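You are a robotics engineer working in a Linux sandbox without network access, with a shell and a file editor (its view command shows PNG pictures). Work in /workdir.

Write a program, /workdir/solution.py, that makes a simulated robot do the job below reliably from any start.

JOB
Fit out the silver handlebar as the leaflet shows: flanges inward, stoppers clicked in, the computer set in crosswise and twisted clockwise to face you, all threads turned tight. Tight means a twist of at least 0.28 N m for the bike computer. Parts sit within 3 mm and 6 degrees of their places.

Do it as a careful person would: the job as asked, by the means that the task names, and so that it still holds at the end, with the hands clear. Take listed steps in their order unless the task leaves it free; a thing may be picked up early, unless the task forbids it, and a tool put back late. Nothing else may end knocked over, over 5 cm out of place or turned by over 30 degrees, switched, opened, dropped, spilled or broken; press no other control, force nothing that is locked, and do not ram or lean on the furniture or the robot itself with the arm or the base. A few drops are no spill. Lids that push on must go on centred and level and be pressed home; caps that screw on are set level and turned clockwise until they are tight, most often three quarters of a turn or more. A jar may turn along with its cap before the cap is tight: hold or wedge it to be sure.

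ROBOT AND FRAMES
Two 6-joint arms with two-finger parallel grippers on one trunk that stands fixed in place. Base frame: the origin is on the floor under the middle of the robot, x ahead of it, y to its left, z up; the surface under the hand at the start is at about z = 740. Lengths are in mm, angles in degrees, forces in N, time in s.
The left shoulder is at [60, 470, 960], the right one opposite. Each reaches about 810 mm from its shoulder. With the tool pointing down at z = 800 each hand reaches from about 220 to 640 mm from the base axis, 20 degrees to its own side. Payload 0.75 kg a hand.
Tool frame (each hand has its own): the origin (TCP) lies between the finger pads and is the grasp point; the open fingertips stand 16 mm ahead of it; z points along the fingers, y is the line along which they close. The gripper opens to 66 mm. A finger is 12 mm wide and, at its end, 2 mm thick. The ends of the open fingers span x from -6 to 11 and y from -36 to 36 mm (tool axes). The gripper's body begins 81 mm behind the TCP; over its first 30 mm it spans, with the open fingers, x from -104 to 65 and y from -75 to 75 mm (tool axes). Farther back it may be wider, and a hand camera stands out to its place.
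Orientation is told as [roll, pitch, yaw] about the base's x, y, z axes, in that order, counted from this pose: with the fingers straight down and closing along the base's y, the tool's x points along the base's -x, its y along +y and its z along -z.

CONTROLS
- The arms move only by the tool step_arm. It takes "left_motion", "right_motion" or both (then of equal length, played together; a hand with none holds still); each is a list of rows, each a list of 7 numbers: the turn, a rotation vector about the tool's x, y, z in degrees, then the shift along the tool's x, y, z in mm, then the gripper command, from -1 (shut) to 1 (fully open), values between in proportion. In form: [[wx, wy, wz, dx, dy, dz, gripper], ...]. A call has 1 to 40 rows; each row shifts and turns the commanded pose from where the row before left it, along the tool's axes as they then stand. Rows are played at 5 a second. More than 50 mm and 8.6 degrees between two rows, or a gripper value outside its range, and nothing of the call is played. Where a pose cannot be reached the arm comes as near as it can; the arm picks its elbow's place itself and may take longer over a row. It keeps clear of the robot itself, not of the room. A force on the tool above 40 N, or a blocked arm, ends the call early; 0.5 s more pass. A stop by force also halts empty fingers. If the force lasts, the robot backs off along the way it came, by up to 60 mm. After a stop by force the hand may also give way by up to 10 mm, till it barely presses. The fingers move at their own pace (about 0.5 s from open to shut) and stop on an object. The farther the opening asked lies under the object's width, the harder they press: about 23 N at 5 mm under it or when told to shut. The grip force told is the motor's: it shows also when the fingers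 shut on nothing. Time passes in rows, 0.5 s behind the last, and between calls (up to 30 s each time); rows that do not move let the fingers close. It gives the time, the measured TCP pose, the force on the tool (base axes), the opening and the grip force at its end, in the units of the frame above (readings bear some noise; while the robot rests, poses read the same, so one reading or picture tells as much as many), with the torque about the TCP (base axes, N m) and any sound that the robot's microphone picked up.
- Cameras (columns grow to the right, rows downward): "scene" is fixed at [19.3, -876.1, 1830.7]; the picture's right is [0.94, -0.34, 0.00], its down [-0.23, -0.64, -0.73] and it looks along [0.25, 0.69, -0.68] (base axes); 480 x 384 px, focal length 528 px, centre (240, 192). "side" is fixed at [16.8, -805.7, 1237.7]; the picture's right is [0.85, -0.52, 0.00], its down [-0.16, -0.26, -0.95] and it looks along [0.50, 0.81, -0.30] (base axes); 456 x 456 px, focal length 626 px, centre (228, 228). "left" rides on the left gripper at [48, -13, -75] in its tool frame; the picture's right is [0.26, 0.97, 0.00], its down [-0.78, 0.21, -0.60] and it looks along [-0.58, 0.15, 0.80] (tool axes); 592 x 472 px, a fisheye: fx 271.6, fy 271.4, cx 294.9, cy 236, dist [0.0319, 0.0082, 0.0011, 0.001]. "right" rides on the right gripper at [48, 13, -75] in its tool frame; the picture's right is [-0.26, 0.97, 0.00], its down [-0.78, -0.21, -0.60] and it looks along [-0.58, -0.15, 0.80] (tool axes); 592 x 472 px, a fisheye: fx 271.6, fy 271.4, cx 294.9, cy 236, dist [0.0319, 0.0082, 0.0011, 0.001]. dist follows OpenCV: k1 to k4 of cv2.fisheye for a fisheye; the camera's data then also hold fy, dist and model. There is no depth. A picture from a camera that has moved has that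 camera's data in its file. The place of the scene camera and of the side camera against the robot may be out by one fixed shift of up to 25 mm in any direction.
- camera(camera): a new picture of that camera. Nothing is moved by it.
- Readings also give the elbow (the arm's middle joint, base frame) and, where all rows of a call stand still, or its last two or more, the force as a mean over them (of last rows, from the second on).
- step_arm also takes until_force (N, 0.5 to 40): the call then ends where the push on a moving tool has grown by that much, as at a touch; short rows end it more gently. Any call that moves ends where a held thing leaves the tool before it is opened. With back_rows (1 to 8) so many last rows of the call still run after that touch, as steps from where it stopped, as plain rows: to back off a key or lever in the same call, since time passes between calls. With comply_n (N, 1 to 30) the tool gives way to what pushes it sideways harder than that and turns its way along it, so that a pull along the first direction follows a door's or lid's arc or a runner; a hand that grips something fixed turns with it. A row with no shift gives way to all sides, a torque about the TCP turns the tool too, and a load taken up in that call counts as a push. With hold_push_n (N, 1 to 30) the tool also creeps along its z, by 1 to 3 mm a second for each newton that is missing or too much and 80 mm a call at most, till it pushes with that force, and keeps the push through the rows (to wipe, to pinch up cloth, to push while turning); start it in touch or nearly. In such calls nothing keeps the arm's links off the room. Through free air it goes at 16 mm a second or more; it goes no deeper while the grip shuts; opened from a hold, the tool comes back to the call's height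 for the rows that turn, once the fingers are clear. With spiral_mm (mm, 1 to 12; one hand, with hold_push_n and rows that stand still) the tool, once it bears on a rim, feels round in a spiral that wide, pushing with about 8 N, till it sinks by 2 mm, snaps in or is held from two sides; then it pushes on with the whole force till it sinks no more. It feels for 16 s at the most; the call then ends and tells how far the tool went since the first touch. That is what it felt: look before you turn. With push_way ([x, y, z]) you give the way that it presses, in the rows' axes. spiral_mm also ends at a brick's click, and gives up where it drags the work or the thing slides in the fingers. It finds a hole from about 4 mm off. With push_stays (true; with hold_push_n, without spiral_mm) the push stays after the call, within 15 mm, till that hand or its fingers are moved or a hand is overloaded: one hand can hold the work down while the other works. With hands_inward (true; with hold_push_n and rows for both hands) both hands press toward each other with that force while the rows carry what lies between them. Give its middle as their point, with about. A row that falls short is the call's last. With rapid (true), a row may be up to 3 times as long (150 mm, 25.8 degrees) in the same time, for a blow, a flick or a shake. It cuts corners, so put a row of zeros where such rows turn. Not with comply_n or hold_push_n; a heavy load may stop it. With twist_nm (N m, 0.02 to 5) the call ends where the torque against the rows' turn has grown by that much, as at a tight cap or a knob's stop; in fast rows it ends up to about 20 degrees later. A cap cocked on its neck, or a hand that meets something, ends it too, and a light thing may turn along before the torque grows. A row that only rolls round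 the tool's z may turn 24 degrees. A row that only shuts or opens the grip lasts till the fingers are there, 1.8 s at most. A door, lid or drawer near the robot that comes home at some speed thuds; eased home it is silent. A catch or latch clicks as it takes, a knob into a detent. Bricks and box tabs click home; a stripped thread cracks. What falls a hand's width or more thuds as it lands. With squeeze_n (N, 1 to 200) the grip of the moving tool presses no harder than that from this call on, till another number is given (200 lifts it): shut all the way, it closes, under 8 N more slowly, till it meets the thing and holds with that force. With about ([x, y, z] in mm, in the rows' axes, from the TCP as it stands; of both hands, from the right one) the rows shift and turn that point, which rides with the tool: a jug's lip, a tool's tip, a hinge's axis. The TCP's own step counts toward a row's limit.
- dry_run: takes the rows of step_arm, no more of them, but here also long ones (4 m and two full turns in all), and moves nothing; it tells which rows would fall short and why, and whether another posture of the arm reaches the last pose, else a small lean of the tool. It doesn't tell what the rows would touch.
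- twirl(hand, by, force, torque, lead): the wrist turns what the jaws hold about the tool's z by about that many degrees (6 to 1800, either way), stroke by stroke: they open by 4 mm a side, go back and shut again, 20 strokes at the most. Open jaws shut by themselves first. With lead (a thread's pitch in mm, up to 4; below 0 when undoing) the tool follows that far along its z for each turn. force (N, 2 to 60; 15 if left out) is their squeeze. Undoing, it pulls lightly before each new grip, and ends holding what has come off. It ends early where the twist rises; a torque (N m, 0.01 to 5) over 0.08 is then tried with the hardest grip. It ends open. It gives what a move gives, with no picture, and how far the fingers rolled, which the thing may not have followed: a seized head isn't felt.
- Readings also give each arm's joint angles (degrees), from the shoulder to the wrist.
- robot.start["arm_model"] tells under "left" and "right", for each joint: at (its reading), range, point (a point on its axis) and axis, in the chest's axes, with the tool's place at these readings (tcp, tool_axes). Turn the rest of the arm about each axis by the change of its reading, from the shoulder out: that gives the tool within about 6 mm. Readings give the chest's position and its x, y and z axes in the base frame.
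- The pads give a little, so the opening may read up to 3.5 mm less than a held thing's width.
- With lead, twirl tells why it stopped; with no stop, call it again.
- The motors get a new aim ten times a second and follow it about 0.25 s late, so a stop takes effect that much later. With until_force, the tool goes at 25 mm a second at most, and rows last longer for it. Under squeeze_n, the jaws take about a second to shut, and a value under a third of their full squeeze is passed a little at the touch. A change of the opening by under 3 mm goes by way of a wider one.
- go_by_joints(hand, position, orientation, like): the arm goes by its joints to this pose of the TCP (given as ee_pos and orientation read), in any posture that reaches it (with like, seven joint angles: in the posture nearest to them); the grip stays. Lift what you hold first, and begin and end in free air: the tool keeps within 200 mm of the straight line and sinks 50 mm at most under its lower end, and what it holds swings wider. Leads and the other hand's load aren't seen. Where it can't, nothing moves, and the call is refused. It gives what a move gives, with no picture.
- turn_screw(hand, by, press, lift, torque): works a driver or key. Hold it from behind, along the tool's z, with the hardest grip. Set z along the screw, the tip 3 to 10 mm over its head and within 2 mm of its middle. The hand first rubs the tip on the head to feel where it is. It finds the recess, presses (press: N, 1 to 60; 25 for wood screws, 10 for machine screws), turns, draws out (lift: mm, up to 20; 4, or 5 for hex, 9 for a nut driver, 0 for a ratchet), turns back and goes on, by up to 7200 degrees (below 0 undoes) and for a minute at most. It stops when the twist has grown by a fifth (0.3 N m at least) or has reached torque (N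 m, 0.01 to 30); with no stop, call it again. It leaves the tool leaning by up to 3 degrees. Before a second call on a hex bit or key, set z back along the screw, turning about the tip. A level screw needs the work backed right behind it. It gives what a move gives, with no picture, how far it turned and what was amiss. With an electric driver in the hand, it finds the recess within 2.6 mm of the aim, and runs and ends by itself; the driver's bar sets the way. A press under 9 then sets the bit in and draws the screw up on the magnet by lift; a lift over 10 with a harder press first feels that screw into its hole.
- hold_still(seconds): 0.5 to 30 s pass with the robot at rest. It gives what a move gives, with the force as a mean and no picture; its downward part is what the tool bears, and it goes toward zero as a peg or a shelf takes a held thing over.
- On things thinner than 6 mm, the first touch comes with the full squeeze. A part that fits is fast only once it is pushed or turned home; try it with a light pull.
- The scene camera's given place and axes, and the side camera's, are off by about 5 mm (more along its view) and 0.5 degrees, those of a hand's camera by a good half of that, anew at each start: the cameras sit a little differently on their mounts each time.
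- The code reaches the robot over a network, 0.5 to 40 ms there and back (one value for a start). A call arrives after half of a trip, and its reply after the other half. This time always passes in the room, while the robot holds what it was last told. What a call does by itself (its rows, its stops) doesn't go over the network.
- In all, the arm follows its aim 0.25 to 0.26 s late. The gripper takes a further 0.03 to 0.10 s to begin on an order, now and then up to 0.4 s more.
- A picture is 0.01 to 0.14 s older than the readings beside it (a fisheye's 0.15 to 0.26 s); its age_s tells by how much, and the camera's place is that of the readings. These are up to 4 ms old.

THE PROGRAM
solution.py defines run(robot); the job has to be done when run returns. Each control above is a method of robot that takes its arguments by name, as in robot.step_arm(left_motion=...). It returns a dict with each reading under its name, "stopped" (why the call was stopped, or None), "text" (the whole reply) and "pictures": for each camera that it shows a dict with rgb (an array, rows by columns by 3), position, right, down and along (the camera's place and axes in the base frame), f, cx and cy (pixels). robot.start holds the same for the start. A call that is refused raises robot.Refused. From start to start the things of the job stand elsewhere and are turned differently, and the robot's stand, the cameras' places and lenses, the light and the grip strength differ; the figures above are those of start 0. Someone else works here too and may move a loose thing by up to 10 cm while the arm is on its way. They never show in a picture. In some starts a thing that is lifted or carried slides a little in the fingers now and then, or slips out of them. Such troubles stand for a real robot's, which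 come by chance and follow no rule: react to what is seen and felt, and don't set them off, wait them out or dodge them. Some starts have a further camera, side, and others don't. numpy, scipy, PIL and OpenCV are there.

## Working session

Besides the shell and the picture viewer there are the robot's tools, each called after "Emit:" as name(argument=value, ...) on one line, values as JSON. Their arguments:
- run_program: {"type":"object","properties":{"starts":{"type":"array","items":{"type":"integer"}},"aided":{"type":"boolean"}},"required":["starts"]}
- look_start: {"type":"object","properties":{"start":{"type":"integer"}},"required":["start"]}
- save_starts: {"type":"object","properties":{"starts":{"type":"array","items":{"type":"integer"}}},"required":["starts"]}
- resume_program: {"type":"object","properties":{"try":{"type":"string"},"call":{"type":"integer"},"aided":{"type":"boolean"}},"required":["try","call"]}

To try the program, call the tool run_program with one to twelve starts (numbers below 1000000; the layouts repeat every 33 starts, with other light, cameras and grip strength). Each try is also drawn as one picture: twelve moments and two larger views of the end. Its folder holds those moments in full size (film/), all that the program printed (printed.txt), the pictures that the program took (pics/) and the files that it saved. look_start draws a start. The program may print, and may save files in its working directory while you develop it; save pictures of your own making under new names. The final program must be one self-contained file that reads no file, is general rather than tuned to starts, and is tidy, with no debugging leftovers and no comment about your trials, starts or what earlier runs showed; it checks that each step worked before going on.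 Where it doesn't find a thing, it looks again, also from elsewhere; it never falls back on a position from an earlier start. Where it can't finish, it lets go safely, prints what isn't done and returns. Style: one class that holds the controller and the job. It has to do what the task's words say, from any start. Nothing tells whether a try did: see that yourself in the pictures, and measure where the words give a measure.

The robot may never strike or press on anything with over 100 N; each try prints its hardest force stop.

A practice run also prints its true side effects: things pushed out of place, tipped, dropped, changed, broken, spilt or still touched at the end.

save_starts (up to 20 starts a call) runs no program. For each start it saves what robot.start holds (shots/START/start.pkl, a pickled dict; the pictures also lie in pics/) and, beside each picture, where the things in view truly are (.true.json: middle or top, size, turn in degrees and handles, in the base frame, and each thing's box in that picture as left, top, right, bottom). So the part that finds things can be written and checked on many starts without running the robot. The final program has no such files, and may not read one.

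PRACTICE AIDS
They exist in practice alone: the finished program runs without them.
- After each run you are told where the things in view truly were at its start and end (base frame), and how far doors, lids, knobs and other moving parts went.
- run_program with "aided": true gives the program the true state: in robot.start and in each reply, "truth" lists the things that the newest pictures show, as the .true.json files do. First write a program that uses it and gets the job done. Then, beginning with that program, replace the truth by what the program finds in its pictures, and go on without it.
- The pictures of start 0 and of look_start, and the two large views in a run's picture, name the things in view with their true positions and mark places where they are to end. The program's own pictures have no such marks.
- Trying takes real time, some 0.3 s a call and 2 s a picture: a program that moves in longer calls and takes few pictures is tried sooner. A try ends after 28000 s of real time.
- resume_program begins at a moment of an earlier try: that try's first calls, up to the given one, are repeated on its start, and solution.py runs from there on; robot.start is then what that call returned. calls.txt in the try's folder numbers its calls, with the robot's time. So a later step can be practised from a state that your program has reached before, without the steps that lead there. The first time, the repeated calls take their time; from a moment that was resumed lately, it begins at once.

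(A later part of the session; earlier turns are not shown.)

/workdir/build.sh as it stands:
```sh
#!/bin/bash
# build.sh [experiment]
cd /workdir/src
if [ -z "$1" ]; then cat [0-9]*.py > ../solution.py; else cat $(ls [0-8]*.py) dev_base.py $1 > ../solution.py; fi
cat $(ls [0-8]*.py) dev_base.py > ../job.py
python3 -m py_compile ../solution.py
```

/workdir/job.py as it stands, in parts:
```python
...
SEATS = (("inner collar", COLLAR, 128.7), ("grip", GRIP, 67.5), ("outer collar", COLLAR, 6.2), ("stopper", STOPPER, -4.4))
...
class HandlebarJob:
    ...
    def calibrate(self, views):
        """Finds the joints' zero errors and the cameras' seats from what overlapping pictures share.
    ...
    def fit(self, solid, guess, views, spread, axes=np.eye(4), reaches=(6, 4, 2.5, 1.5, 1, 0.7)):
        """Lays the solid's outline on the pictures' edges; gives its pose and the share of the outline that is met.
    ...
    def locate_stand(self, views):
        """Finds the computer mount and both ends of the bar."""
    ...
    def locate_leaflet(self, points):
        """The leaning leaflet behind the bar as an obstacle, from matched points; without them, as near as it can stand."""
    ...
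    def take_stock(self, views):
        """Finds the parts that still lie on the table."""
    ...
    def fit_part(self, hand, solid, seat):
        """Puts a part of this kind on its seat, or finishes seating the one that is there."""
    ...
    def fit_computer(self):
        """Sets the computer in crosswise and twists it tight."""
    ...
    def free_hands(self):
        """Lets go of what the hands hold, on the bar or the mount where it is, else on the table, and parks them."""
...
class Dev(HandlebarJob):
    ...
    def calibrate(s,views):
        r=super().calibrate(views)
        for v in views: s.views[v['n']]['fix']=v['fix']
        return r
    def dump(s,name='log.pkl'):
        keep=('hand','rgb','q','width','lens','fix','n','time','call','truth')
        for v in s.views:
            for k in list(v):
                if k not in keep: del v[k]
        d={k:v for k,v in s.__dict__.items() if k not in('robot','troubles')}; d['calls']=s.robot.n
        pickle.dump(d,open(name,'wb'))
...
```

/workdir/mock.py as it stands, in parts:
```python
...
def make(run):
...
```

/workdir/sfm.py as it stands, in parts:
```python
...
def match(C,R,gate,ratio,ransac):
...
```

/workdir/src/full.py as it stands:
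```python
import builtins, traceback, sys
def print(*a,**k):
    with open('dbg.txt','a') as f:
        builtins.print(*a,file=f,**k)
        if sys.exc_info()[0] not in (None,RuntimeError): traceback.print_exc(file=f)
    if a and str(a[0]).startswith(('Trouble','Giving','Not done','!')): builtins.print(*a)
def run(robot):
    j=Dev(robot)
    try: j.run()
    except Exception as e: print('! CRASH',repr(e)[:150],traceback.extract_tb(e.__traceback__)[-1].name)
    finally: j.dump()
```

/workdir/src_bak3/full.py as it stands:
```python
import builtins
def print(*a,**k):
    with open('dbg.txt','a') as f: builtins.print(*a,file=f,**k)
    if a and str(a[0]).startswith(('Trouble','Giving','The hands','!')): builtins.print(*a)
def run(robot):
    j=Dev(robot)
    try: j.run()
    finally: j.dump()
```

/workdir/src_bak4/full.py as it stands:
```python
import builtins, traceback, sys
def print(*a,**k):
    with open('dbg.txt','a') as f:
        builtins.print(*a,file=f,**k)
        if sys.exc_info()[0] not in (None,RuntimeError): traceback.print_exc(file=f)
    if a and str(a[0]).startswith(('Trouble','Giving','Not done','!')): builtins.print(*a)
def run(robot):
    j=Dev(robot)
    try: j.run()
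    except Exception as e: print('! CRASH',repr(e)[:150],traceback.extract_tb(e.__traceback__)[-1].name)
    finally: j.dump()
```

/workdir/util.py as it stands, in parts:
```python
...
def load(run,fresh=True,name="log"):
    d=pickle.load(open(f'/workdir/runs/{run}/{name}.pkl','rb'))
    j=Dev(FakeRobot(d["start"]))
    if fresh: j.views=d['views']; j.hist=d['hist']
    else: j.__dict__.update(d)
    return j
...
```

```bash
cd /workdir && cat src/60_computer.py
```

```text
    # ------------------------------------------------------------------ fitting the computer

    def in_socket(self, hand, yaw, height=0.0):
        """The computer's pose in or over the mount as this hand sees it; at yaw 90 it lies crosswise, at 0 it faces the rider."""
        return self.sockets[hand] @ frame(about(2, np.asarray(yaw) * DEG), np.multiply.outer(SET_IN + np.asarray(height), EZ))

    def nearer_hand(self):
        return "left" if self.stand[1, 3] > 0 else "right"

    def bearing(self, hand):
        """The direction from this hand's shoulder to the mount."""
        x, y, _ = self.stand[:3, 3] - self.shoulder[hand]
        return np.arctan2(y, x) / DEG

    def poised(self, hand, tilt, height):
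        """The computer's pose crosswise over the mount, tipped toward the robot about the ring's near rim."""
        rim = np.array([0, 17, -SET_IN])
        return self.in_socket(hand, CROSSWISE, height) @ frame(about(0, -np.asarray(tilt) * DEG), rim) @ frame(p=-rim)

    def setting(self, hand, in_hand):
        """What it costs to set the computer in when it is held like that, and how far the arm has to tip it to reach."""
        tilts = np.arange(0, 37, 2.0)
        q = self.joints(hand, self.poised(hand, tilts[:, None], np.array([1, 25])) @ inverse(in_hand))
        cost = (tilts / 11) ** 2 + self.strain(hand, q).max(1)
        some = cost < np.inf
        if some.any():
            cost[some] += self.crowding(*(gap.min(1) for gap in self.gaps(hand, q[some], 58, self.fixtures)))
        return cost.min(), tilts[cost.argmin()]

    def view_mount(self, hand, swing=0.0):
        """A picture of the mount from above and behind."""
        self.make_way(hand)
        R = about(2, (self.bearing(hand) + swing) * DEG)
        for back in range(35, 200, 10):
            T = downward(self.stand[:3, 3] + R @ (-back, 0, 62), self.bearing(hand) + swing, 25)
            if self.leeway(hand, self.joints(hand, T)) > 8:
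                break
        self.travel(hand, T)
        return self.look(hand)

    def sight_socket(self, hand, views):
        T, share = self.fit(MOUNT, self.sockets[hand], views, (3, 3, 2, 0.5, 0.5, 0.1))
        self.note(MOUNT, self.sockets[hand][:3, 3], T, share)
        print("  socket", hand, T[:3, 3], share)
        if share > 0.5:
            self.sockets[hand] = frame(self.stand[:3, :3], T[:3, 3])

    def read_computer(self, part):
        """Looks at the computer on the mount and notes its yaw; tells whether it sits in the socket."""
        hand = self.nearer_hand()
        yaw, views, others = part["yaw"], [], [other for other in self.parts if other is not part]
        for swing in (0, 20, -20):
            views.append(self.view_mount(hand, swing))
            best = (None, 0.0)
            for off in sorted(range(-180, 180, 12), key=abs):
                best = max(best, self.fit(COMPUTER, self.in_socket(hand, yaw + off), views, (3, 3, 1, 3, 3, 10)), key=lambda fit: fit[1])
                if best[1] > 0.8:
                    break
            self.note(COMPUTER, self.in_socket(hand, yaw)[:3, 3], *best)
            if best[1] > 0.55:
                best = max(best, self.fit(COMPUTER, best[0] @ END_FOR_END, views, (3, 3, 1, 3, 3, 10)), key=lambda fit: fit[1])
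                local = inverse(self.in_socket(hand, yaw)) @ best[0]
                part["pose"], part["yaw"] = best[0], yaw + np.arctan2(local[1, 0], local[0, 0]) / DEG
                self.parts = others + [part]
                print("  read %.1f" % part["yaw"], local[:3, 3], local[:2, 2] / DEG, best[1], tr(self, "bike computer"))
                return np.hypot(*local[:2, 3]) < 3 and local[2, 3] < 2 and local[2, 2] > np.cos(4 * DEG)
        self.parts = others
        raise RuntimeError("the computer is not on the mount")

    def hover(self, hand, tilt):
        """Lowers the computer to just over the mount, checking its hold on the way; tells whether it got there."""
        for height in (8, 2, 2, 2):
            goal = self.poised(hand, tilt, height + max(3 - tilt / 4, 0))
            T = goal @ inverse(self.held[hand]["in_hand"])
            if self.leeway(hand, self.joints(hand, T)) < -2:
                break
            self.slide(hand, T, 4)
            self.settle(hand, T, 0.6 if height < 5 else 1.5)
            self.tell(hand, "over %d" % tilt, T)
            seen = self.check_hold(hand, self.look(hand))
            if seen and height < 5 and (np.abs(difference(self.carried(hand), goal)) < (1.3, 1.3, 2, 4 * DEG, 4 * DEG, 1.5 * DEG)).all():
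                return True
        return False

    def set_in(self, part):
        """Takes the computer, holds it crosswise just over the mount and lets it settle into it."""
        plan = self.stage(part, {hand: self.grasps(COMPUTER, lambda in_hand: self.setting(hand, in_hand)[0]) for hand in HANDS})
        hand, views = plan["hand"], []
        for looking in () if "seat" in part else (*{self.nearer_hand()} - {hand}, hand):
            self.opening[looking] = OPEN
            views = [self.view_mount(looking, swing) for swing in (-20, 20)]
            self.sight_socket(looking, views)
        self.pick(part, plan)
        for _ in range(3):
            cost, tilt = self.setting(hand, part["in_hand"])
            if cost == np.inf:
                break
            self.travel(hand, self.poised(hand, tilt, 25) @ inverse(part["in_hand"]))
            views.append(self.look(hand))
            self.check_hold(hand, views[-1])
            self.sight_socket(hand, views)
            if self.hover(hand, tilt):
                part.update(seat="mount", yaw=CROSSWISE, turned=False, pose=self.in_socket(hand, CROSSWISE))
                return self.let_go(hand)
            self.slide(hand, shifted(self.tool(hand), 20 * EZ), 5)
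        raise RuntimeError("the computer cannot be brought over the mount")

    def let_go(self, hand):
        """Releases the computer on the mount and draws the hand away."""
        self.held[hand] = None
        self.fingers(hand, OPEN)
        self.slide(hand, shifted(self.tool(hand), 28 * unit(EZ - self.tool(hand)[:3, 2])))

    def sweep(self, hand, grasp, yaws):
        """The cost of each step of turning the computer through these yaws in this grasp."""
        q = self.joints(hand, self.in_socket(hand, yaws) @ grasp)
        cost = self.strain(hand, q)
        some = cost < np.inf
        if some.any():
            cost[some] += self.crowding(*self.gaps(hand, q[some], 56, self.fixtures)) / 4
        return cost

    def plan_twist(self, lowest):
        """The hand and the grasp that turn the computer down to this yaw best, and the highest yaw at which they can take it."""
        yaws, plans = lowest + np.arange(0, 103, 4.0), []
        for hand in HANDS:
            for lean in (30, 38, 42, 46):
                for along in (-12, -20, -26):
                    for roll in (0, -7, 7, -13, 13, -16, 16):
                        grasp = clasping(0, lean, along, roll, 7 - abs(roll) / 4)
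                        cost = np.maximum.accumulate(self.sweep(hand, grasp, yaws))
                        highest = yaws[cost <= max(cost[4] + 1, 3)].max()
                        plans.append({"cost": cost[4] + (roll / 10) ** 2 + (along / 30) ** 2 - highest / 60,
                                      "hand": hand, "grasp": grasp, "highest": highest})
        return min(plans, key=lambda plan: plan["cost"])

    def twist(self, part, plan, lowest):
        """Takes the computer in the mount and turns it clockwise to this yaw or against its stop; tells whether it is tight."""
        hand, grasp = plan["hand"], plan["grasp"]
        self.make_way(hand)
        self.opening[hand] = OPEN
        T = self.in_socket(hand, part["yaw"]) @ grasp
        self.travel(hand, shifted(T, 32 * unit(EZ - T[:3, 2])))
        self.slide(hand, T, 5)
        self.settle(hand, T, 1.8, 8)
        self.tell(hand, "pinch", T)
        self.fingers(hand, 0)
        part["in_hand"], self.held[hand] = inverse(grasp), part
        yaws = np.arange(part["yaw"], lowest, -1.5)
        path = self.joints(hand, self.in_socket(hand, yaws, -4) @ grasp)
        path = path[np.minimum.accumulate(self.leeway(hand, path)) > -3]
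        quick, torque = max(np.count_nonzero(yaws > 6), 1), 0.0
        for rows in [path[:quick:2], *path[quick:, None]]:
            self.follow({hand: rows}, free=False)
            local = inverse(self.stand) @ self.carried(hand)
            part["yaw"], torque = np.arctan2(local[1, 0], local[0, 0]) / DEG, self.reply[hand + "_wrist_torque"][2]
            print("tw %.1f:%.2f" % (part["yaw"], torque), end=" ")
            if torque > 0.7:
                break
        self.let_go(hand)
        return torque > 0.55

    @staticmethod
    def pushing(poses, sense, end, heading, lean, off=0.0):
        """Tool poses whose shut fingertips lie that far off the long side that turns the computer this way, near this end."""
        R = downward((0, 0, 0), heading, lean)[:3, :3]
        edges = (SHUT_FINGERS - SHUT_FINGERS[0]) @ R.T
        edges = edges[edges[:, 2] < 6.5] * (1, 1, 0)
        outward, inward = end * poses[..., :3, 0], sense * end * poses[..., :3, 1]
        ahead = inward @ edges.T
        touching = softmax(ahead / 1.5, axis=-1) @ edges
        lever, out = 23 - (touching * outward).sum(-1), 23 + off + ahead.max(-1)
        point = poses[..., :3, 3] + lever[..., None] * outward - out[..., None] * inward - 7.5 * EZ
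        return frame(R, point - R @ SHUT_FINGERS[0])

    def plan_nudge(self, part, pose, by, steepest):
        """The best push of a fingertip that turns the computer from this pose by that angle, or as far as one push goes.

        The fingers point at most steepest degrees away from the way they push."""
        sense, blocks = np.sign(by), self.obstacles(part)
        turns = np.linspace(0, by, int(abs(by) / 3) + 2)
        shortfall = np.where(np.abs(turns) > 7, np.abs(turns - by) / 3, np.inf)
        poses = pose @ frame(about(2, turns * DEG))
        plans = [{"cost": np.inf, "hand": HANDS[0]}]
        for hand in HANDS:
            x, y, _ = pose[:3, 3] - self.shoulder[hand]
            for end in (-1, 1):
                for heading in np.arctan2(y, x) / DEG + np.arange(-40, 41, 10):
                    slant = np.arccos(sense * end * poses[:, :3, 1] @ about(2, heading * DEG)[:, 0]) / DEG
                    for lean in (20, 28, 36, 43, 48, 52, 56) if slant[0] < steepest else ():
                        q = self.joints(hand, self.pushing(poses, sense, end, heading, lean, np.array([[0], [8]])))
                        cost = (3 * self.strain(hand, q) + self.crowding(*self.gaps(hand, q, 0, blocks)) / 4).max(0)
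                        cost = np.maximum.accumulate(np.where(slant < steepest, cost + (slant / 55) ** 2, np.inf)) + shortfall
                        plans.append({"cost": cost.min(), "hand": hand, "how": (sense, end, heading, lean), "by": turns[cost.argmin()]})
        return min(plans, key=lambda plan: plan["cost"])

    def nudge(self, part, pose, plan):
        """Turns the computer with a fingertip as planned."""
        if plan["cost"] == np.inf:
            raise RuntimeError("no fingertip can reach the computer")
        hand, how, by = plan["hand"], plan["how"], plan["by"]
        self.make_way(hand)
        self.opening[hand] = 0
        T = self.pushing(pose, *how, 7)
        self.travel(hand, shifted(T, 25 * unit(EZ - T[:3, 2])))
        self.slide(hand, shifted(T, 6 * unit(EZ - T[:3, 2])), 5)
        self.settle(hand, T, 1.8, 8)
        push = down = before = 0.0
        for angle in np.r_[np.linspace(0, by, int(abs(by) / 9) + 2), [by] * 5]:
            poses = pose @ frame(about(2, np.linspace(before, angle, 4)[1:] * DEG))
            way = how[0] * how[1] * poses[-1, :3, 1]
            tools = self.pushing(poses, *how)
            self.follow({hand: [self.loaded(hand, T, push * way - down * EZ, apply(T, 15 * EZ)) for T in tools]}, free=False)
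            part["pose"], T, before = poses[-1], tools[-1], angle
            lag = (T - self.tool(hand))[:3, 3]
            push, down = np.clip(push + 0.8 * (lag @ way - 1.5), 0, 14), np.clip(down - 0.2 * lag[2], -2, 3)
            if angle == by and lag @ way < 2:
                break
        print("  force", push, down)
        self.tell(hand, "pushed %s %.0f %s" % (hand, by, np.round(how)), T)
        T = shifted(self.tool(hand), -8 * way)
        self.slide(hand, T, 4)
        self.slide(hand, shifted(T, 25 * unit(EZ - T[:3, 2])))
        self.opening[hand] = OPEN

    def swivel(self, part):
        """Turns the computer on the table if it has the room and the fingers then get at it much better; tells whether it did."""
        uses = dict.fromkeys(HANDS, self.grasps(COMPUTER, lambda in_hand: 0))
        pose, best = part["pose"], (self.plan_pick(part, uses)["cost"] - 8, None)
        for by in (30, -30, 50, -50, 70, -70) if best[0] > 0 else ():
            plan = self.plan_nudge(part, pose, by, 65)
            if plan["cost"] < best[0]:
                halfway, part["pose"] = pose @ frame(about(2, np.array([0.5, 1]) * plan["by"] * DEG))
                swept = np.vstack([balls_of(COMPUTER, halfway), balls_of(COMPUTER, part["pose"])])
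                if (distances(self.obstacles(part)[1:], swept[:, :3]) > swept[:, 3] - 3).all():
                    best = min(best, (plan["cost"] + self.plan_pick(part, uses)["cost"], plan), key=lambda entry: entry[0])
        part["pose"] = pose
        if best[1]:
            self.nudge(part, pose, best[1])
        return best[1] is not None

    def turn_to(self, part, highest):
        """Turns the computer clockwise in the mount until its yaw is at most this, with a fingertip or, if that is hard, in a pinch."""
        pinch = self.plan_twist(highest - 12)
        for _ in range(7):
            if part["yaw"] < highest + 1:
                return
            plan = self.plan_nudge(part, self.in_socket(pinch["hand"], part["yaw"]), highest - 16 - part["yaw"], 115)
            if plan["cost"] > pinch["cost"] + 10 and part["yaw"] < pinch["highest"] + 1:
                self.twist(part, pinch, highest - 14)
            else:
                self.nudge(part, self.in_socket(plan["hand"], part["yaw"]), plan)
                part["yaw"] += plan["by"]
            if not self.read_computer(part):
                raise RuntimeError("the computer has come out of the socket")
        raise RuntimeError("the computer does not turn in the mount")

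    def fit_computer(self):
        """Sets the computer in crosswise and twists it tight."""
        part = next((part for part in self.parts if part["solid"] is COMPUTER), {"solid": COMPUTER, "seat": "mount", "yaw": CROSSWISE})
        seated = "seat" in part and self.read_computer(part)
        if not seated or not (part.get("turned") or abs(part["yaw"] - CROSSWISE) < 5):
            self.set_in(part)
            if not self.read_computer(part) or abs(part["yaw"] - CROSSWISE) > 5:
                raise RuntimeError("the computer has not settled into the socket")
        part["turned"] = True
        plan = self.plan_twist(-6)
        if plan["cost"] == np.inf:
            raise RuntimeError("no hand can twist the computer")
        self.turn_to(part, plan["highest"])
        tight = self.twist(part, plan, -13)
        if not (self.read_computer(part) and tight and abs(part["yaw"]) < 5):
            raise RuntimeError("the computer is not tight")
```

```bash
cd /workdir && cp -r src src_bak5 && (python3 -m black --version; python3 -m pyflakes --version; python3 -m yapf --version; python3 -m autopep8 --version; python3 -m pycodestyle --version) 2>&1 | grep -v "No module" ; cat > strip.py <<'E'
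import re,glob
out=[]
for f in sorted(glob.glob('/workdir/src/[0-9]*.py')):
    for l in open(f).read().splitlines():
        s=l.strip()
        if re.match(r'self\.(note|tell|mark)\(',s) or re.match(r'print\("(  |tw )',s): continue
        out.append(l)
open('/workdir/solution.py','w').write('\n'.join(out)+'\n')
E
python3 strip.py && python3 -m py_compile solution.py && wc solution.py && awk 'length>120' solution.py | wc -l && awk 'length>130' solution.py | wc -l; cat sm.sh; cat mock.py; cat ed.py
```

```text
 1732 12288 96969 solution.py
84
28
#!/bin/bash
# compact summary of a run's dbg files
for d in runs/$1_*; do f=$d/dbg.txt; echo "$(basename $d): tips $(grep -c '  tip' $f) picks $(grep -c '  at #' $f) unjam $(grep -c unjam $f) | thumbs $(grep thumb $f | awk '{printf "%s%s ",$2,($3=="[]"?"-":$3)}' | tr -d "[]'" ) | gaps $(grep '  gap' $f | awk '{printf "%s ",$2}') | over $(grep -c '  over' $f) reads $(grep -o 'read [-0-9.]*' $f | awk '{printf "%s ",$2}')"; done
"""Kinematic mock: exercises control flow; perception runs on a logged picture but its result is replaced."""
from util import *
import job
class Mock(Dev):
    pass
def make(run):
    j=relink(load(run,fresh=False,name='log')); V=j.views; j.views=[]; j.hist=[]; j.troubles=(RuntimeError,)
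    class R:
        Refused=RuntimeError; start=j.start; n=0
    j.robot=R(); j.sockets=dict.fromkeys(HANDS,j.stand); j.upset=False; j.held=dict.fromkeys(HANDS); j.heard=[]; j.reply=dict(j.reply,stopped=None)
    def play(aims,**o):
        j.robot.n+=1
        for h,p in aims.items():
            j.aim[h]=np.array(p[-1]); j.q[h]=j.aim[h]-j.sag(h,j.aim[h]-j.sag(h,j.aim[h]))
            j.reply[h+'_width']=max(j.opening[h],0 if j.opening[h] else getattr(j,'expect',28))
            j.reply[h+'_wrist_torque']=[0,0,.8]
    j.play=play; j.FRICTION=j.FRICTION*0
    def look(h,rested=False):
        v=dict([v for v in V if v['hand']==h][-1],q=j.q[h].copy()); j.views.append(v); return v
    j.look=look; fit=j.fit
    def fake(solid,guess,views,spread,*a,**k):
        fit(solid,guess,views,spread,np.eye(4),(2,)); return guess,.9 if views else 0
    j.fit=fake; j.mark=lambda n:None
    pick=j.pick
    def p2(part,plan): j.expect=part['solid']['across']-2; pick(part,plan)
    j.pick=p2
    return j,V
if __name__=='__main__':
    j,V=make(sys.argv[1]); j.parts=[]; j.fit,f=Dev.fit.__get__(j),j.fit; j.take_stock(V[:20]); j.fit=f
    ci=j.click_in
    def c2(h,p): ci(h,p); j.heard.append('snap')
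    j.click_in=c2
    for name,solid,seat in SEATS: j.fit_part('right',solid,seat)
    try: j.fit_computer()
    except RuntimeError as e: print(e)
    j.free_hands()
def sub(f,a,b):
    s=open('/workdir/src/'+f).read(); assert s.count(a)==1,(f,a,s.count(a)); open('/workdir/src/'+f,'w').write(s.replace(a,b))
def between(f,a,b,new):
    s=open('/workdir/src/'+f).read(); i=s.index(a); k=s.index(b,i+1) if b else len(s); open('/workdir/src/'+f,'w').write(s[:i]+new+s[k:])
```

```bash
cd /workdir && for f in src/[0-9]*.py; do awk -v f=$(basename $f) 'length>120 && !/print\("  / {print f":"FNR": "$0}' $f; done
```

```text
05_shapes.py:13: COMPUTER = {"name": "computer", "across": 46, "patch": ("display", 12), "tubes": [(-20.0, 0.0, 0.0, 7.0)], "core": (28.0, 16.0),
05_shapes.py:14:             "marks": [{"colour": "green", "tubes": [(-0.1, 0.0, 0.0, 0.3)], "core": (25.6, 17.6), "middle": (2.9, 0, 0)},
05_shapes.py:15:                       {"colour": "orange", "tubes": [(-0.1, 0.0, 0.0, 0.3)], "core": (1.7, 8.2), "middle": (-29.0, 0, 0)}],
05_shapes.py:24: SEATS = (("inner collar", COLLAR, 128.7), ("grip", GRIP, 67.5), ("outer collar", COLLAR, 6.2), ("stopper", STOPPER, -4.4))
05_shapes.py:26: # Stages of starting a part on the bar: its tilt, its front's place (aside, up, in), the push along the bar and the push down.
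05_shapes.py:27: HOOKING = ((10, 0, 2.5, -5, 0, 0), (10, 0, 2.5, 0, 0, 0), (10, 0, 2.5, 0.3, 2, 0), (10, 0, 0, 2, 2.5, 2), (5, 0, 0, 4, 2.5, 1.2),
05_shapes.py:29: PLUGGING = ((0, 0, 0, -5, 0, 0), (0, 0, 0, 0, 0, 0), (0, 0, 0, 2, 2.5, 0), (0, 1.7, 1.7, 2, 3, 0), (0, -1.7, 1.7, 2, 3, 0),
05_shapes.py:40: FINGER = [[(x, y, 15) for x in (-2, 9.5) for y in (0, 2)] + [(x, y, z) for x, z in ((-17, -58), (24, -46)) for y in (2, 23)],
05_shapes.py:41:           [(x, y, z) for x, z in ((22, -45), (30, -50), (31, -58), (22, -70), (-11, -70), (-17, -58)) for y in (2.3, 24)]]
05_shapes.py:44: SHUT_FINGERS = np.array([(x, y * (2 + 0.29 * up), 15 - up) for up in range(30) for x in (-2 - 0.2 * up, 9.5 + 0.24 * up) for y in (0, -1, 1)])
06_room.py:22:         x, y, z = (np.abs(blocks[:, 4 * k:4 * k + 3] @ some.T + blocks[:, 4 * k + 3, None]) - blocks[:, 12 + k, None] for k in range(3))
06_room.py:23:         side = np.sqrt(np.maximum(x, 0) ** 2 + np.maximum(y, 0) ** 2) + np.minimum(np.maximum(x, y), 0) - blocks[:, 15, None]
06_room.py:24:         gaps.append((np.sqrt(np.maximum(side, 0) ** 2 + np.maximum(z, 0) ** 2) + np.minimum(np.maximum(side, z), 0)).min(0))
06_room.py:35:         spokes = about(2, np.arange(8) * np.pi / 4)[:, :2, 0] * (outer - radius) if outer > radius + 1 else np.zeros((1, 2))
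06_room.py:36:         for z in np.linspace(min(start + radius, (start + end) / 2), max(end - radius, (start + end) / 2), int((end - start) / 14) + 1):
06_room.py:50:                       + [(50, y, -80, 16) for y in (-13, 13)] + [(40, 0, -105, 24), (0, 0, -115, 33), (0, 0, -148, 34), (0, 0, -195, 40)]
06_room.py:61:     rods = [((-135, 0, -140), (-135, 0, 12), 21), ((-135, 0, -15), (-58, 0, -15), 19), ((-80, -23, -15), (-80, 23, -15), 23),
06_room.py:62:             ((-80, -38, -15), (-80, -24, -15), 21), ((-62, -31, -11), (-28, -28, -11), 7), ((-32, -29, -11), (-10, -8, -11), 7),
06_room.py:66:             ((-80, 70, -15), (-80, 125, -15), 14), ((-80, 120, -15), (-105, 358, -15), 11.5), ((-89, 208, -15), (-91, 225, -15), 16),
06_room.py:67:             ((-88, 216, -17), (-50, 216, -27), 11), ((-55, 163, -25), (-52, 228, -27), 13), ((-48, 220, -30), (-43, 306, -47), 7))]
06_room.py:68:     return [rod(apply(S, a), apply(S, b), radius) for a, b, radius in rods] + [block(S @ frame(p=(-135, 0, -140)), (52, 62, 8))]
10_arm.py:39:         self.mount[hand] = inverse(self.reading(hand)) @ axis_frame(picture["position"], picture["along"], picture["down"])
10_arm.py:143:         return sum(give * np.cross(axes, at[..., None, :] - pivots)[..., 2] for give, at in zip(self.WEIGHT_GIVE, weights))
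10_arm.py:193:         return self.follow({hand: [self.loaded(hand, T, force * share, at) for share in np.linspace(0, 1, 5)]}, free=False)
20_calib.py:93:         on_table = (found[4] & (np.abs(meet - [470, 0, TABLE]) < [210, 520, 20]).all(1) & (np.abs(errors[:, 0]) < 0.003))
30_vision.py:31:         """The picture scaled so that the table's grey is one in each channel; a clipped channel counts as the brightest."""
30_vision.py:53:         """For each outline point in sight: its direction, how far off the picture's edge is (mm), pixels per mm, contrast."""
30_vision.py:69:         fall, change = (np.mean([sample(self.evidence(view, colour), probes + k * sideways) for k in (-1, 0, 1)], axis=0)
30_vision.py:93:             found = [e for e in (self.edges(shape, T, view, reach) for shape in solid.get("marks", [solid]) for view in views) if e]
35_find.py:36:             hidden = distances(self.stand_blocks, point + unit(way) * np.arange(45, np.linalg.norm(way), 8)[:, None]).min() < 4
35_find.py:71:                     fits[hand] = self.fit(BAR_END, guess, near, (6, 4, 5, 0.5, 1, 0.1), guess, (8, 6, 4, 2.5, 1.5, 1, 0.7))
35_find.py:82:         """The leaning leaflet behind the bar as an obstacle, from matched points; without them, as near as it can stand."""
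40_plan.py:15:         """For sets of joint angles: the room left round the fingertips with their load, and round the rest of the arm."""
40_plan.py:50:             vias = [shifted(T, by) for T in ends for d in (25, 60, 120, 200) for by in (d * EZ, -d * T[:3, 2], d * (EZ - EX) / 1.4, -d * EX)]
40_plan.py:137:                 q = self.joints(hand, frame(p=ways[:, None] * np.array([[0], [12], [28], [48], [70]])) @ tools[some, None])
40_plan.py:141:                 costs[some[better]], entries[some[better]] = cost[better], np.c_[ways, np.full(len(some), across + slack)][better]
40_plan.py:145:         """The best way for this hand to carry a part, held like that, along the bar: its cost and its tool pose at the bar's end."""
40_plan.py:157:         """Like threading, for the whole way to the seat, and the station reached; a collar may stop short, to be taken anew."""
40_plan.py:168:             return [(clasping(flip, lean, along, roll, 6 - 0.4 * abs(roll)), (along / 20) ** 2 + abs(roll) / 2 + max(lean - 40, 0) / 5)
40_plan.py:173:                     for along in (-25, 0, 18, 32) for pitch in (-20, 0, 20, 40) for depth in (3, 7, 10, 12.5) if along < 32 or pitch >= 0]
40_plan.py:179:                     for pitch in (-20, 0, 12, 28, 45, 60) for depth in (3, 7, 10) for along, price in ((max(flush(pitch, depth), -6), 0), (0, 6))]
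40_plan.py:196:             plans.append({"cost": costs.min(), "hand": hand, "grasp": grasps[costs.argmin()], "entry": entries[costs.argmin()]})
40_plan.py:203:         spots = np.array([(*(self.stand[:2, 3] + (x, y)), TABLE + 12) for x in range(-300, -80, 30) for y in range(-385, 386, 35)])
40_plan.py:210:         """The best way to move the part to a place from which it can be taken for its use; at worst to the middle of the table."""
40_plan.py:218:             carries += [(hand, grasps[k], costs[k], entries[k]) for k in good[np.unique(np.geomspace(1, len(good), 14).astype(int)) - 1]] if len(good) else []
40_plan.py:221:         carrying = np.array([cost + self.strain(hand, self.joints(hand, places @ grasp)) for hand, grasp, cost, _ in carries]).min(0)
40_plan.py:232:             plans.append({"cost": costs[k], "hand": hand, "grasp": grasp, "entry": entry, "place": places[k], "exit": exits[k]})
45_survey.py:6:         goals = {hand: self.joints(hand, downward(np.multiply(position, (1, SIDE[hand], 1)), -SIDE[hand] * yaw, lean)) for hand in HANDS}
45_survey.py:54:             found = self.find(solid, views, (x - 385, y - 540, TABLE + 8), (x + 20, y + 540, TABLE + 42), count) if count else []
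45_survey.py:56:         for T in (part["pose"] for part in self.parts if part["solid"] is GRIP and 26 < part["pose"][2, 3] - TABLE < 40):
50_pick.py:8:             best = max(best, self.fit(solid, part["pose"], views, (6, 6, 3, 2, 2, 10), reaches=reaches), key=lambda fit: fit[1])
50_pick.py:56:                     T, share = self.fit(part["solid"], guess, [view], (4, 0.7, 4, 3, 10, 3), tool, (4, 2.5, 1.5, 1, 0.7))
50_pick.py:80:         costs, exits = self.grasp_costs(hand, part, tools, np.repeat([0, 40, 80, 80, 80], [len(some) for some in places]))
50_pick.py:87:         bearable = min(prices.min() for _, prices in uses.values()) + (8 if part["solid"] in (STOPPER, COMPUTER) else 40)
55_bar.py:23:         """The pose and share of a part's outline where it is on the bar, about that station and cocked by about play degrees."""
55_bar.py:27:         best = max((self.fit(shape, self.on_bar(hand, near + off), views, (1.5, 1.5, 5, play, play, 0.1), self.ends[hand], (4, 2.5, 1.5, 1, 0.7))
55_bar.py:64:             if seen and self.leeway(hand, self.joints(hand, T)) > 0 and np.abs(difference(T, self.tool(hand))[3:]).max() < 8 * DEG:
55_bar.py:85:         """Starts the held part on the bar: a ring is hooked over the bar's upper edge and levelled, a stopper circles into the bore."""
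55_bar.py:92:                 path.append(self.loaded(hand, self.offered(hand, lined_up, tilt, place), push * end[:3, 2] - down * EZ, end[:3, 3]))
55_bar.py:98:             self.slide(hand, shifted(self.tool(hand), -(self.station(hand, self.carried(hand)) + front + 20) * end[:3, 2]), 5, free=False)
55_bar.py:124:                 wiggle = [frame(about(2, angle * DEG), at) @ frame(p=-at) @ T for angle in (0, 0, 1.2, 2.5, 0, -2.5, -1.2, 0)]
55_bar.py:125:                 self.follow({hand: [self.loaded(hand, T, 7 * min(k, 1) * axis, at) for k, T in enumerate(wiggle)]}, free=False)
55_bar.py:178:         """The part of this kind that is laid out for this seat: on this hand's side, and an inner collar by its grip's flange."""
55_bar.py:179:         lying = sorted((part for part in self.parts if "seat" not in part), key=lambda part: -SIDE[hand] * part["pose"][1, 3])
55_bar.py:195:             self.pick(part, self.stage(part, {hand: self.grasps(solid, lambda in_hand: self.mounting(hand, solid, in_hand, seat)[0])}))
60_computer.py:5:         """The computer's pose in or over the mount as this hand sees it; at yaw 90 it lies crosswise, at 0 it faces the rider."""
60_computer.py:6:         return self.sockets[hand] @ frame(about(2, np.asarray(yaw) * DEG), np.multiply.outer(SET_IN + np.asarray(height), EZ))
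60_computer.py:22:         """What it costs to set the computer in when it is held like that, and how far the arm has to tip it to reach."""
60_computer.py:57:                 best = max(best, self.fit(COMPUTER, self.in_socket(hand, yaw + off), views, (3, 3, 1, 3, 3, 10)), key=lambda fit: fit[1])
60_computer.py:62:                 best = max(best, self.fit(COMPUTER, best[0] @ END_FOR_END, views, (3, 3, 1, 3, 3, 10)), key=lambda fit: fit[1])
60_computer.py:82:             if seen and height < 5 and (np.abs(difference(self.carried(hand), goal)) < (1.3, 1.3, 2, 4 * DEG, 4 * DEG, 1.5 * DEG)).all():
60_computer.py:88:         plan = self.stage(part, {hand: self.grasps(COMPUTER, lambda in_hand: self.setting(hand, in_hand)[0]) for hand in HANDS})
60_computer.py:125:         """The hand and the grasp that turn the computer down to this yaw best, and the highest yaw at which they can take it."""
60_computer.py:139:         """Takes the computer in the mount and turns it clockwise to this yaw or against its stop; tells whether it is tight."""
60_computer.py:166:         """Tool poses whose shut fingertips lie that far off the long side that turns the computer this way, near this end."""
60_computer.py:178:         """The best push of a fingertip that turns the computer from this pose by that angle, or as far as one push goes.
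60_computer.py:194:                         cost = np.maximum.accumulate(np.where(slant < steepest, cost + (slant / 55) ** 2, np.inf)) + shortfall
60_computer.py:195:                         plans.append({"cost": cost.min(), "hand": hand, "how": (sense, end, heading, lean), "by": turns[cost.argmin()]})
60_computer.py:214:             self.follow({hand: [self.loaded(hand, T, push * way - down * EZ, apply(T, 15 * EZ)) for T in tools]}, free=False)
60_computer.py:228:         """Turns the computer on the table if it has the room and the fingers then get at it much better; tells whether it did."""
60_computer.py:237:                     best = min(best, (plan["cost"] + self.plan_pick(part, uses)["cost"], plan), key=lambda entry: entry[0])
60_computer.py:244:         """Turns the computer clockwise in the mount until its yaw is at most this, with a fingertip or, if that is hard, in a pinch."""
60_computer.py:261:         part = next((part for part in self.parts if part["solid"] is COMPUTER), {"solid": COMPUTER, "seat": "mount", "yaw": CROSSWISE})
70_job.py:34:         chains = [[(f"the {hand} {name}", self.fit_part, hand, solid, seat) for name, solid, seat in SEATS] for hand in HANDS]
```

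```bash
cd /workdir && ./build.sh full.py && cat > trace.py <<'E'
# deterministic trace of the mock, to compare refactorings
import sys,pickle
from mock import *
out=[]
for run in ('044_start65','046_start70'):
    j,V=make(run); j.chance=np.random.default_rng(0); j.parts=[]; j.fit,f=Dev.fit.__get__(j),j.fit; j.take_stock(V[:20]); j.fit=f
    out+= [p['pose'].ravel() for p in j.parts]
    pl=j.play
    def play(aims,pl=pl,**o):
        for h,p in aims.items(): out.append(np.array(p).ravel())
        return pl(aims,**o)
    j.play=play
    ci=j.click_in
    def c2(h,p,ci=ci,j=j):
        ci(h,p)
        if isinstance(j.heard,list): j.heard.append('snap')
        j.clicked=True
    j.click_in=c2
    for name,solid,seat in SEATS: j.fit_part('right',solid,seat)
    try: j.fit_computer()
    except RuntimeError as e: out.append(np.array([len(str(e))]))
    j.free_hands()
    j2,V=make(run); r=j2.calibrate(V[:20]); out.append(np.r_[r[0],j2.offset['left']]); j2.fit=Dev.fit.__get__(j2); j2.locate_stand(V[:20]); out.append(j2.stand.ravel()); out.append(j2.locate_leaflet(r[1]))
pickle.dump(out,open(sys.argv[1],'wb'))
if len(sys.argv)>2:
    old=pickle.load(open(sys.argv[2],'rb')); builtins.print(len(old),len(out),max(np.abs(a-b).max() if a.shape==b.shape else 99 for a,b in zip(old,out)))
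E
cat util.py | head -40; time python3 trace.py /tmp/t0.pkl && python3 trace.py /tmp/t1.pkl /tmp/t0.pkl
```

```text
import os; os.environ.setdefault('OMP_NUM_THREADS','1'); os.environ.setdefault('OPENBLAS_NUM_THREADS','1')
from job import *
import re, glob, json, sys
import __main__; __main__.Refused=type("Refused",(Exception,),{})
class FakeRobot:
    def __init__(s,start): s.start=start
def load(run,fresh=True,name="log"):
    d=pickle.load(open(f'/workdir/runs/{run}/{name}.pkl','rb'))
    j=Dev(FakeRobot(d["start"]))
    if fresh: j.views=d['views']; j.hist=d['hist']
    else: j.__dict__.update(d)
    return j
def truth(n):
    th={}
    for f in glob.glob(f'/workdir/shots/{n%33}/pics/*.true.json'):
        for t in json.load(open(f))['things']: th[(t['name'],tuple(t['centre']))]=t
    return list(th.values())
def show(ims,cols,name='a',sc=1):
    ims=[cv2.resize(i,None,fx=sc,fy=sc,interpolation=cv2.INTER_AREA if sc<1 else cv2.INTER_CUBIC) if sc!=1 else i for i in ims]
    H=max(i.shape[0] for i in ims); W=max(i.shape[1] for i in ims); rows=(len(ims)+cols-1)//cols
    M=np.zeros((rows*H,cols*W,3),np.uint8)
    for k,i in enumerate(ims): M[k//cols*H:k//cols*H+i.shape[0],k%cols*W:k%cols*W+i.shape[1]]=i if i.ndim==3 else i[...,None]
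    cv2.imwrite(f'/workdir/view/{name}.png',M[:,:,::-1])
def loadcal(run):
    j=load(run); j.offset,j.mount,fx=pickle.load(open(f'/workdir/cal_{run}.pkl','rb'))
    for v,f in zip(j.views,fx): v['fix']=f
    return j
def bright(im,g=0.55): return (255*(im/255.)**g).astype(np.uint8)
def overlay(j,solid,T,v,size=None,sc=3,g=0.7,pad=15,im=None):
    L=inverse(j.camera(v))@T; P,N=outline(solid,inverse(L)[:3,3]); px=to_pixels(v['lens'],apply(L,P))
    lo=np.maximum(px.min(0)-pad,0).astype(int); hi=np.minimum(px.max(0)+pad,[591,471]).astype(int)
    if (hi-lo).min()<8: return None
    if size: sc=size/(hi-lo).max()
    im=cv2.resize((bright(v['rgb'],g) if im is None else im)[lo[1]:hi[1],lo[0]:hi[0]],None,fx=sc,fy=sc,interpolation=cv2.INTER_CUBIC)
    for p in (px-lo+.5)*sc-.5: cv2.circle(im,(int(p[0]*8),int(p[1]*8)),8,(0,255,0),-1,cv2.LINE_AA,3)
    cv2.putText(im,str(v.get('n','')),(2,12),0,.45,(255,255,0),1)
    return im
def load5(run):
    import geo0
    V,X=geo0.load(run); j=loadcal('006_start13'); j.views=[]
  refit collar 0.90 0.90
  refit collar 0.90 0.90
  at #9 [ 1.37  3.    6.47  0.78 -0.36 -0.09] F [2.7, 0.4, 0.8] w 46.0
  hold collar 0.90 [0. 0. 0.] 0
  pre #20 [-0.04  0.7  -3.93  0.05  0.39 -0.21] F [2.7, 0.4, 0.8] w 28
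   tip [-0.   -0.   14.08] [-0.  0.] 0.90 []
  stroke -84.6 #22 [ 0.15  0.72 -3.92  0.02  0.38 -0.18] F [2.7, 0.4, 0.8] w 28
  stroke -53.9 #23 [ 0.03  0.68 -4.26 -0.02  0.4  -0.17] F [2.7, 0.4, 0.8] w 28
  stroke -23.3 #24 [-0.11  0.63 -4.64 -0.05  0.42 -0.17] F [2.7, 0.4, 0.8] w 28
  stroke 0.0 #25 [-0.17  0.52 -4.93 -0.1   0.42 -0.16] F [2.7, 0.4, 0.8] w 28
  gap 3.6 0.9 []
  stroke 0.0 #34 [ 0.56  0.38 -3.83 -0.08  0.28 -0.02] F [2.7, 0.4, 0.8] w 28
  press 22.4 #35 [-2.69 22.35 11.78  1.32 -1.61  1.94] F [2.7, 0.4, 0.8] w 28
  gap -22.4 0.9 []
  refit grip 0.90 0.90
  refit grip 0.90 0.90
  at #44 [ 2.19  2.37  4.94  0.56 -0.52 -0.  ] F [2.7, 0.4, 0.8] w 46.0
  hold grip 0.90 [0. 0. 0.] 0
  pre #55 [ 0.6   0.56 -3.68  0.04  0.35 -0.04] F [2.7, 0.4, 0.8] w 28
   tip [-0.   -0.   13.66] [-0.  0.] 0.90 []
  stroke -94.6 #57 [ 0.71  0.07 -3.62 -0.1   0.32  0.01] F [2.7, 0.4, 0.8] w 28
  stroke -78.5 #58 [ 0.63  0.18 -3.76 -0.08  0.34 -0.  ] F [2.7, 0.4, 0.8] w 28
  stroke -62.3 #59 [ 0.56  0.12 -3.94 -0.11  0.34  0.01] F [2.7, 0.4, 0.8] w 28
  stroke -32.2 #60 [ 0.44  0.16 -4.25 -0.13  0.36  0.  ] F [2.7, 0.4, 0.8] w 28
  stroke -2.1 #61 [ 0.29  0.2  -4.6  -0.14  0.38 -0.  ] F [2.7, 0.4, 0.8] w 28
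  press 22.2 #62 [-3.6  23.95  9.72  1.7  -1.32  1.93] F [2.7, 0.4, 0.8] w 28
  gap -22.2 0.9 []
  refit collar 0.90 0.90
  refit collar 0.90 0.90
  at #71 [ 2.39  1.56  3.53  0.36 -0.55  0.01] F [2.7, 0.4, 0.8] w 46.0
  hold collar 0.90 [-0.  0.  0.] 0
  pre #82 [ 0.52  0.55 -3.79  0.03  0.36 -0.04] F [2.7, 0.4, 0.8] w 28
   tip [-0.   -0.   13.61] [-0.  0.] 0.90 []
  gap -3.4 0.9 []
  press 23.3 #92 [-0.13 20.88  7.93  1.04 -1.05  1.69] F [2.7, 0.4, 0.8] w 28
  gap -23.3 0.9 []
  refit stopper 0.90 0.90
  refit stopper 0.90 0.90
  at #101 [-0.07 -0.01  3.52  0.25 -0.25 -0.24] F [2.7, 0.4, 0.8] w 46.0
  hold stopper 0.90 [0. 0. 0.] 0
  pre #112 [ 0.15  0.37  3.88  0.06 -0.41 -0.17] F [2.7, 0.4, 0.8] w 28
   tip [ 2.28 -0.13 13.78] [0.95 0.52] 1.00 []
  gap 3.9 0.9 []
  near [] #121 [ 0.59 -1.78 -3.37  0.18  0.31 -0.16] F [2.7, 0.4, 0.8] w 28
  thumb 9 [] #122 [-5.3  25.42  0.6   1.23  0.57  2.51] F [2.7, 0.4, 0.8] w 28
  thumb 14 [] #123 [-8.43 39.06  1.17  1.77  0.8   3.95] F [2.7, 0.4, 0.8] w 28
  thumb 19 [] #124 [-11.72  52.57   1.83   2.31   1.01   5.39] F [2.7, 0.4, 0.8] w 28
  gap 3.9 0.9 ['snap']
  socket right [620.26 -14.91 881.78] 0.9
  socket left [620.26 -14.91 881.78] 0.9
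  refit computer 0.90 0.90
  refit computer 0.90 0.90
  at #137 [-0.29 -0.5   4.91 -0.45  0.03  0.23] F [0.6, 0.3, 0.1] w 62.0
  hold computer 0.90 [-0.  0.  0.] 0
  socket left [620.26 -14.91 881.78] 0.9
  over 24 #148 [-0.12 -0.31  8.77 -0.49 -0.51 -0.01] F [0.6, 0.3, 0.1] w 44
  hold computer 0.90 [-0.  0. -0.] 0
  over 24 #155 [ -1.2    0.42 -12.15   0.44   0.92   0.01] F [0.6, 0.3, 0.1] w 44
  hold computer 0.90 [-0.  0. -0.] 0
  over 24 #162 [ 1.   -0.3  12.19 -0.44 -0.91 -0.01] F [0.6, 0.3, 0.1] w 44
  hold computer 0.90 [0. 0. 0.] 0
  over 24 #169 [ -1.2    0.42 -12.15   0.44   0.92   0.01] F [0.6, 0.3, 0.1] w 44
  hold computer 0.90 [-0.  0.  0.] 0
  hold computer 0.90 [0. 0. 0.] 0
  socket left [620.26 -14.91 881.78] 0.9
  over 24 #178 [-0.12 -0.31  8.77 -0.49 -0.51 -0.01] F [0.6, 0.3, 0.1] w 44
  hold computer 0.90 [-0.  0. -0.] 0
  over 24 #185 [ -1.2    0.42 -12.15   0.44   0.92   0.01] F [0.6, 0.3, 0.1] w 44
  hold computer 0.90 [0. 0. 0.] 0
  over 24 #192 [ 1.   -0.3  12.19 -0.44 -0.91 -0.01] F [0.6, 0.3, 0.1] w 44
  hold computer 0.90 [-0. -0. -0.] 0
  over 24 #199 [ -1.2    0.42 -12.15   0.44   0.92   0.01] F [0.6, 0.3, 0.1] w 44
  hold computer 0.90 [ 0. -0.  0.] 0
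  hold computer 0.90 [-0.  0.  0.] 0
  socket left [620.26 -14.91 881.78] 0.9
  over 24 #208 [-0.12 -0.31  8.77 -0.49 -0.51 -0.01] F [0.6, 0.3, 0.1] w 44
  hold computer 0.90 [ 0.  0. -0.] 0
  over 24 #215 [ -1.2    0.42 -12.15   0.44   0.92   0.01] F [0.6, 0.3, 0.1] w 44
  hold computer 0.90 [-0. -0. -0.] 0
  over 24 #222 [ 1.   -0.3  12.19 -0.44 -0.91 -0.01] F [0.6, 0.3, 0.1] w 44
  hold computer 0.90 [-0.  0. -0.] 0
  over 24 #229 [ -1.2    0.42 -12.15   0.44   0.92   0.01] F [0.6, 0.3, 0.1] w 44
  hold computer 0.90 [-0.  0.  0.] 0Traceback (most recent call last):
  File "/workdir/trace.py", line 23, in <module>
    j2,V=make(run); r=j2.calibrate(V[:20]); out.append(np.r_[r[0],j2.offset['left']]); j2.fit=Dev.fit.__get__(j2); j2.locate_stand(V[:20]); out.append(j2.stand.ravel()); out.append(j2.locate_leaflet(r[1]))
                      ~~~~~~~~~~~~^^^^^^^^
  File "/workdir/job.py", line 1781, in calibrate
    for v in views: s.views[v['n']]['fix']=v['fix']
                    ~~~~~~~^^^^^^^^
IndexError: list index out of range

real	0m53.401s
user	0m46.550s
sys	0m4.061s
```

```bash
cd /workdir && sed -i 's/j2,V=make(run); r=/j2,V=make(run); j2.views=V; r=/; s/builtins.print(len(old)/print("CMP",len(old)/' trace.py && (time python3 trace.py /tmp/t0.pkl >/dev/null) 2>&1 | tail -5 && python3 trace.py /tmp/t1.pkl /tmp/t0.pkl | grep CMP
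```

```text
real	1m53.496s
user	1m45.290s
sys	0m6.621s
CMP 422 422 0.0
```

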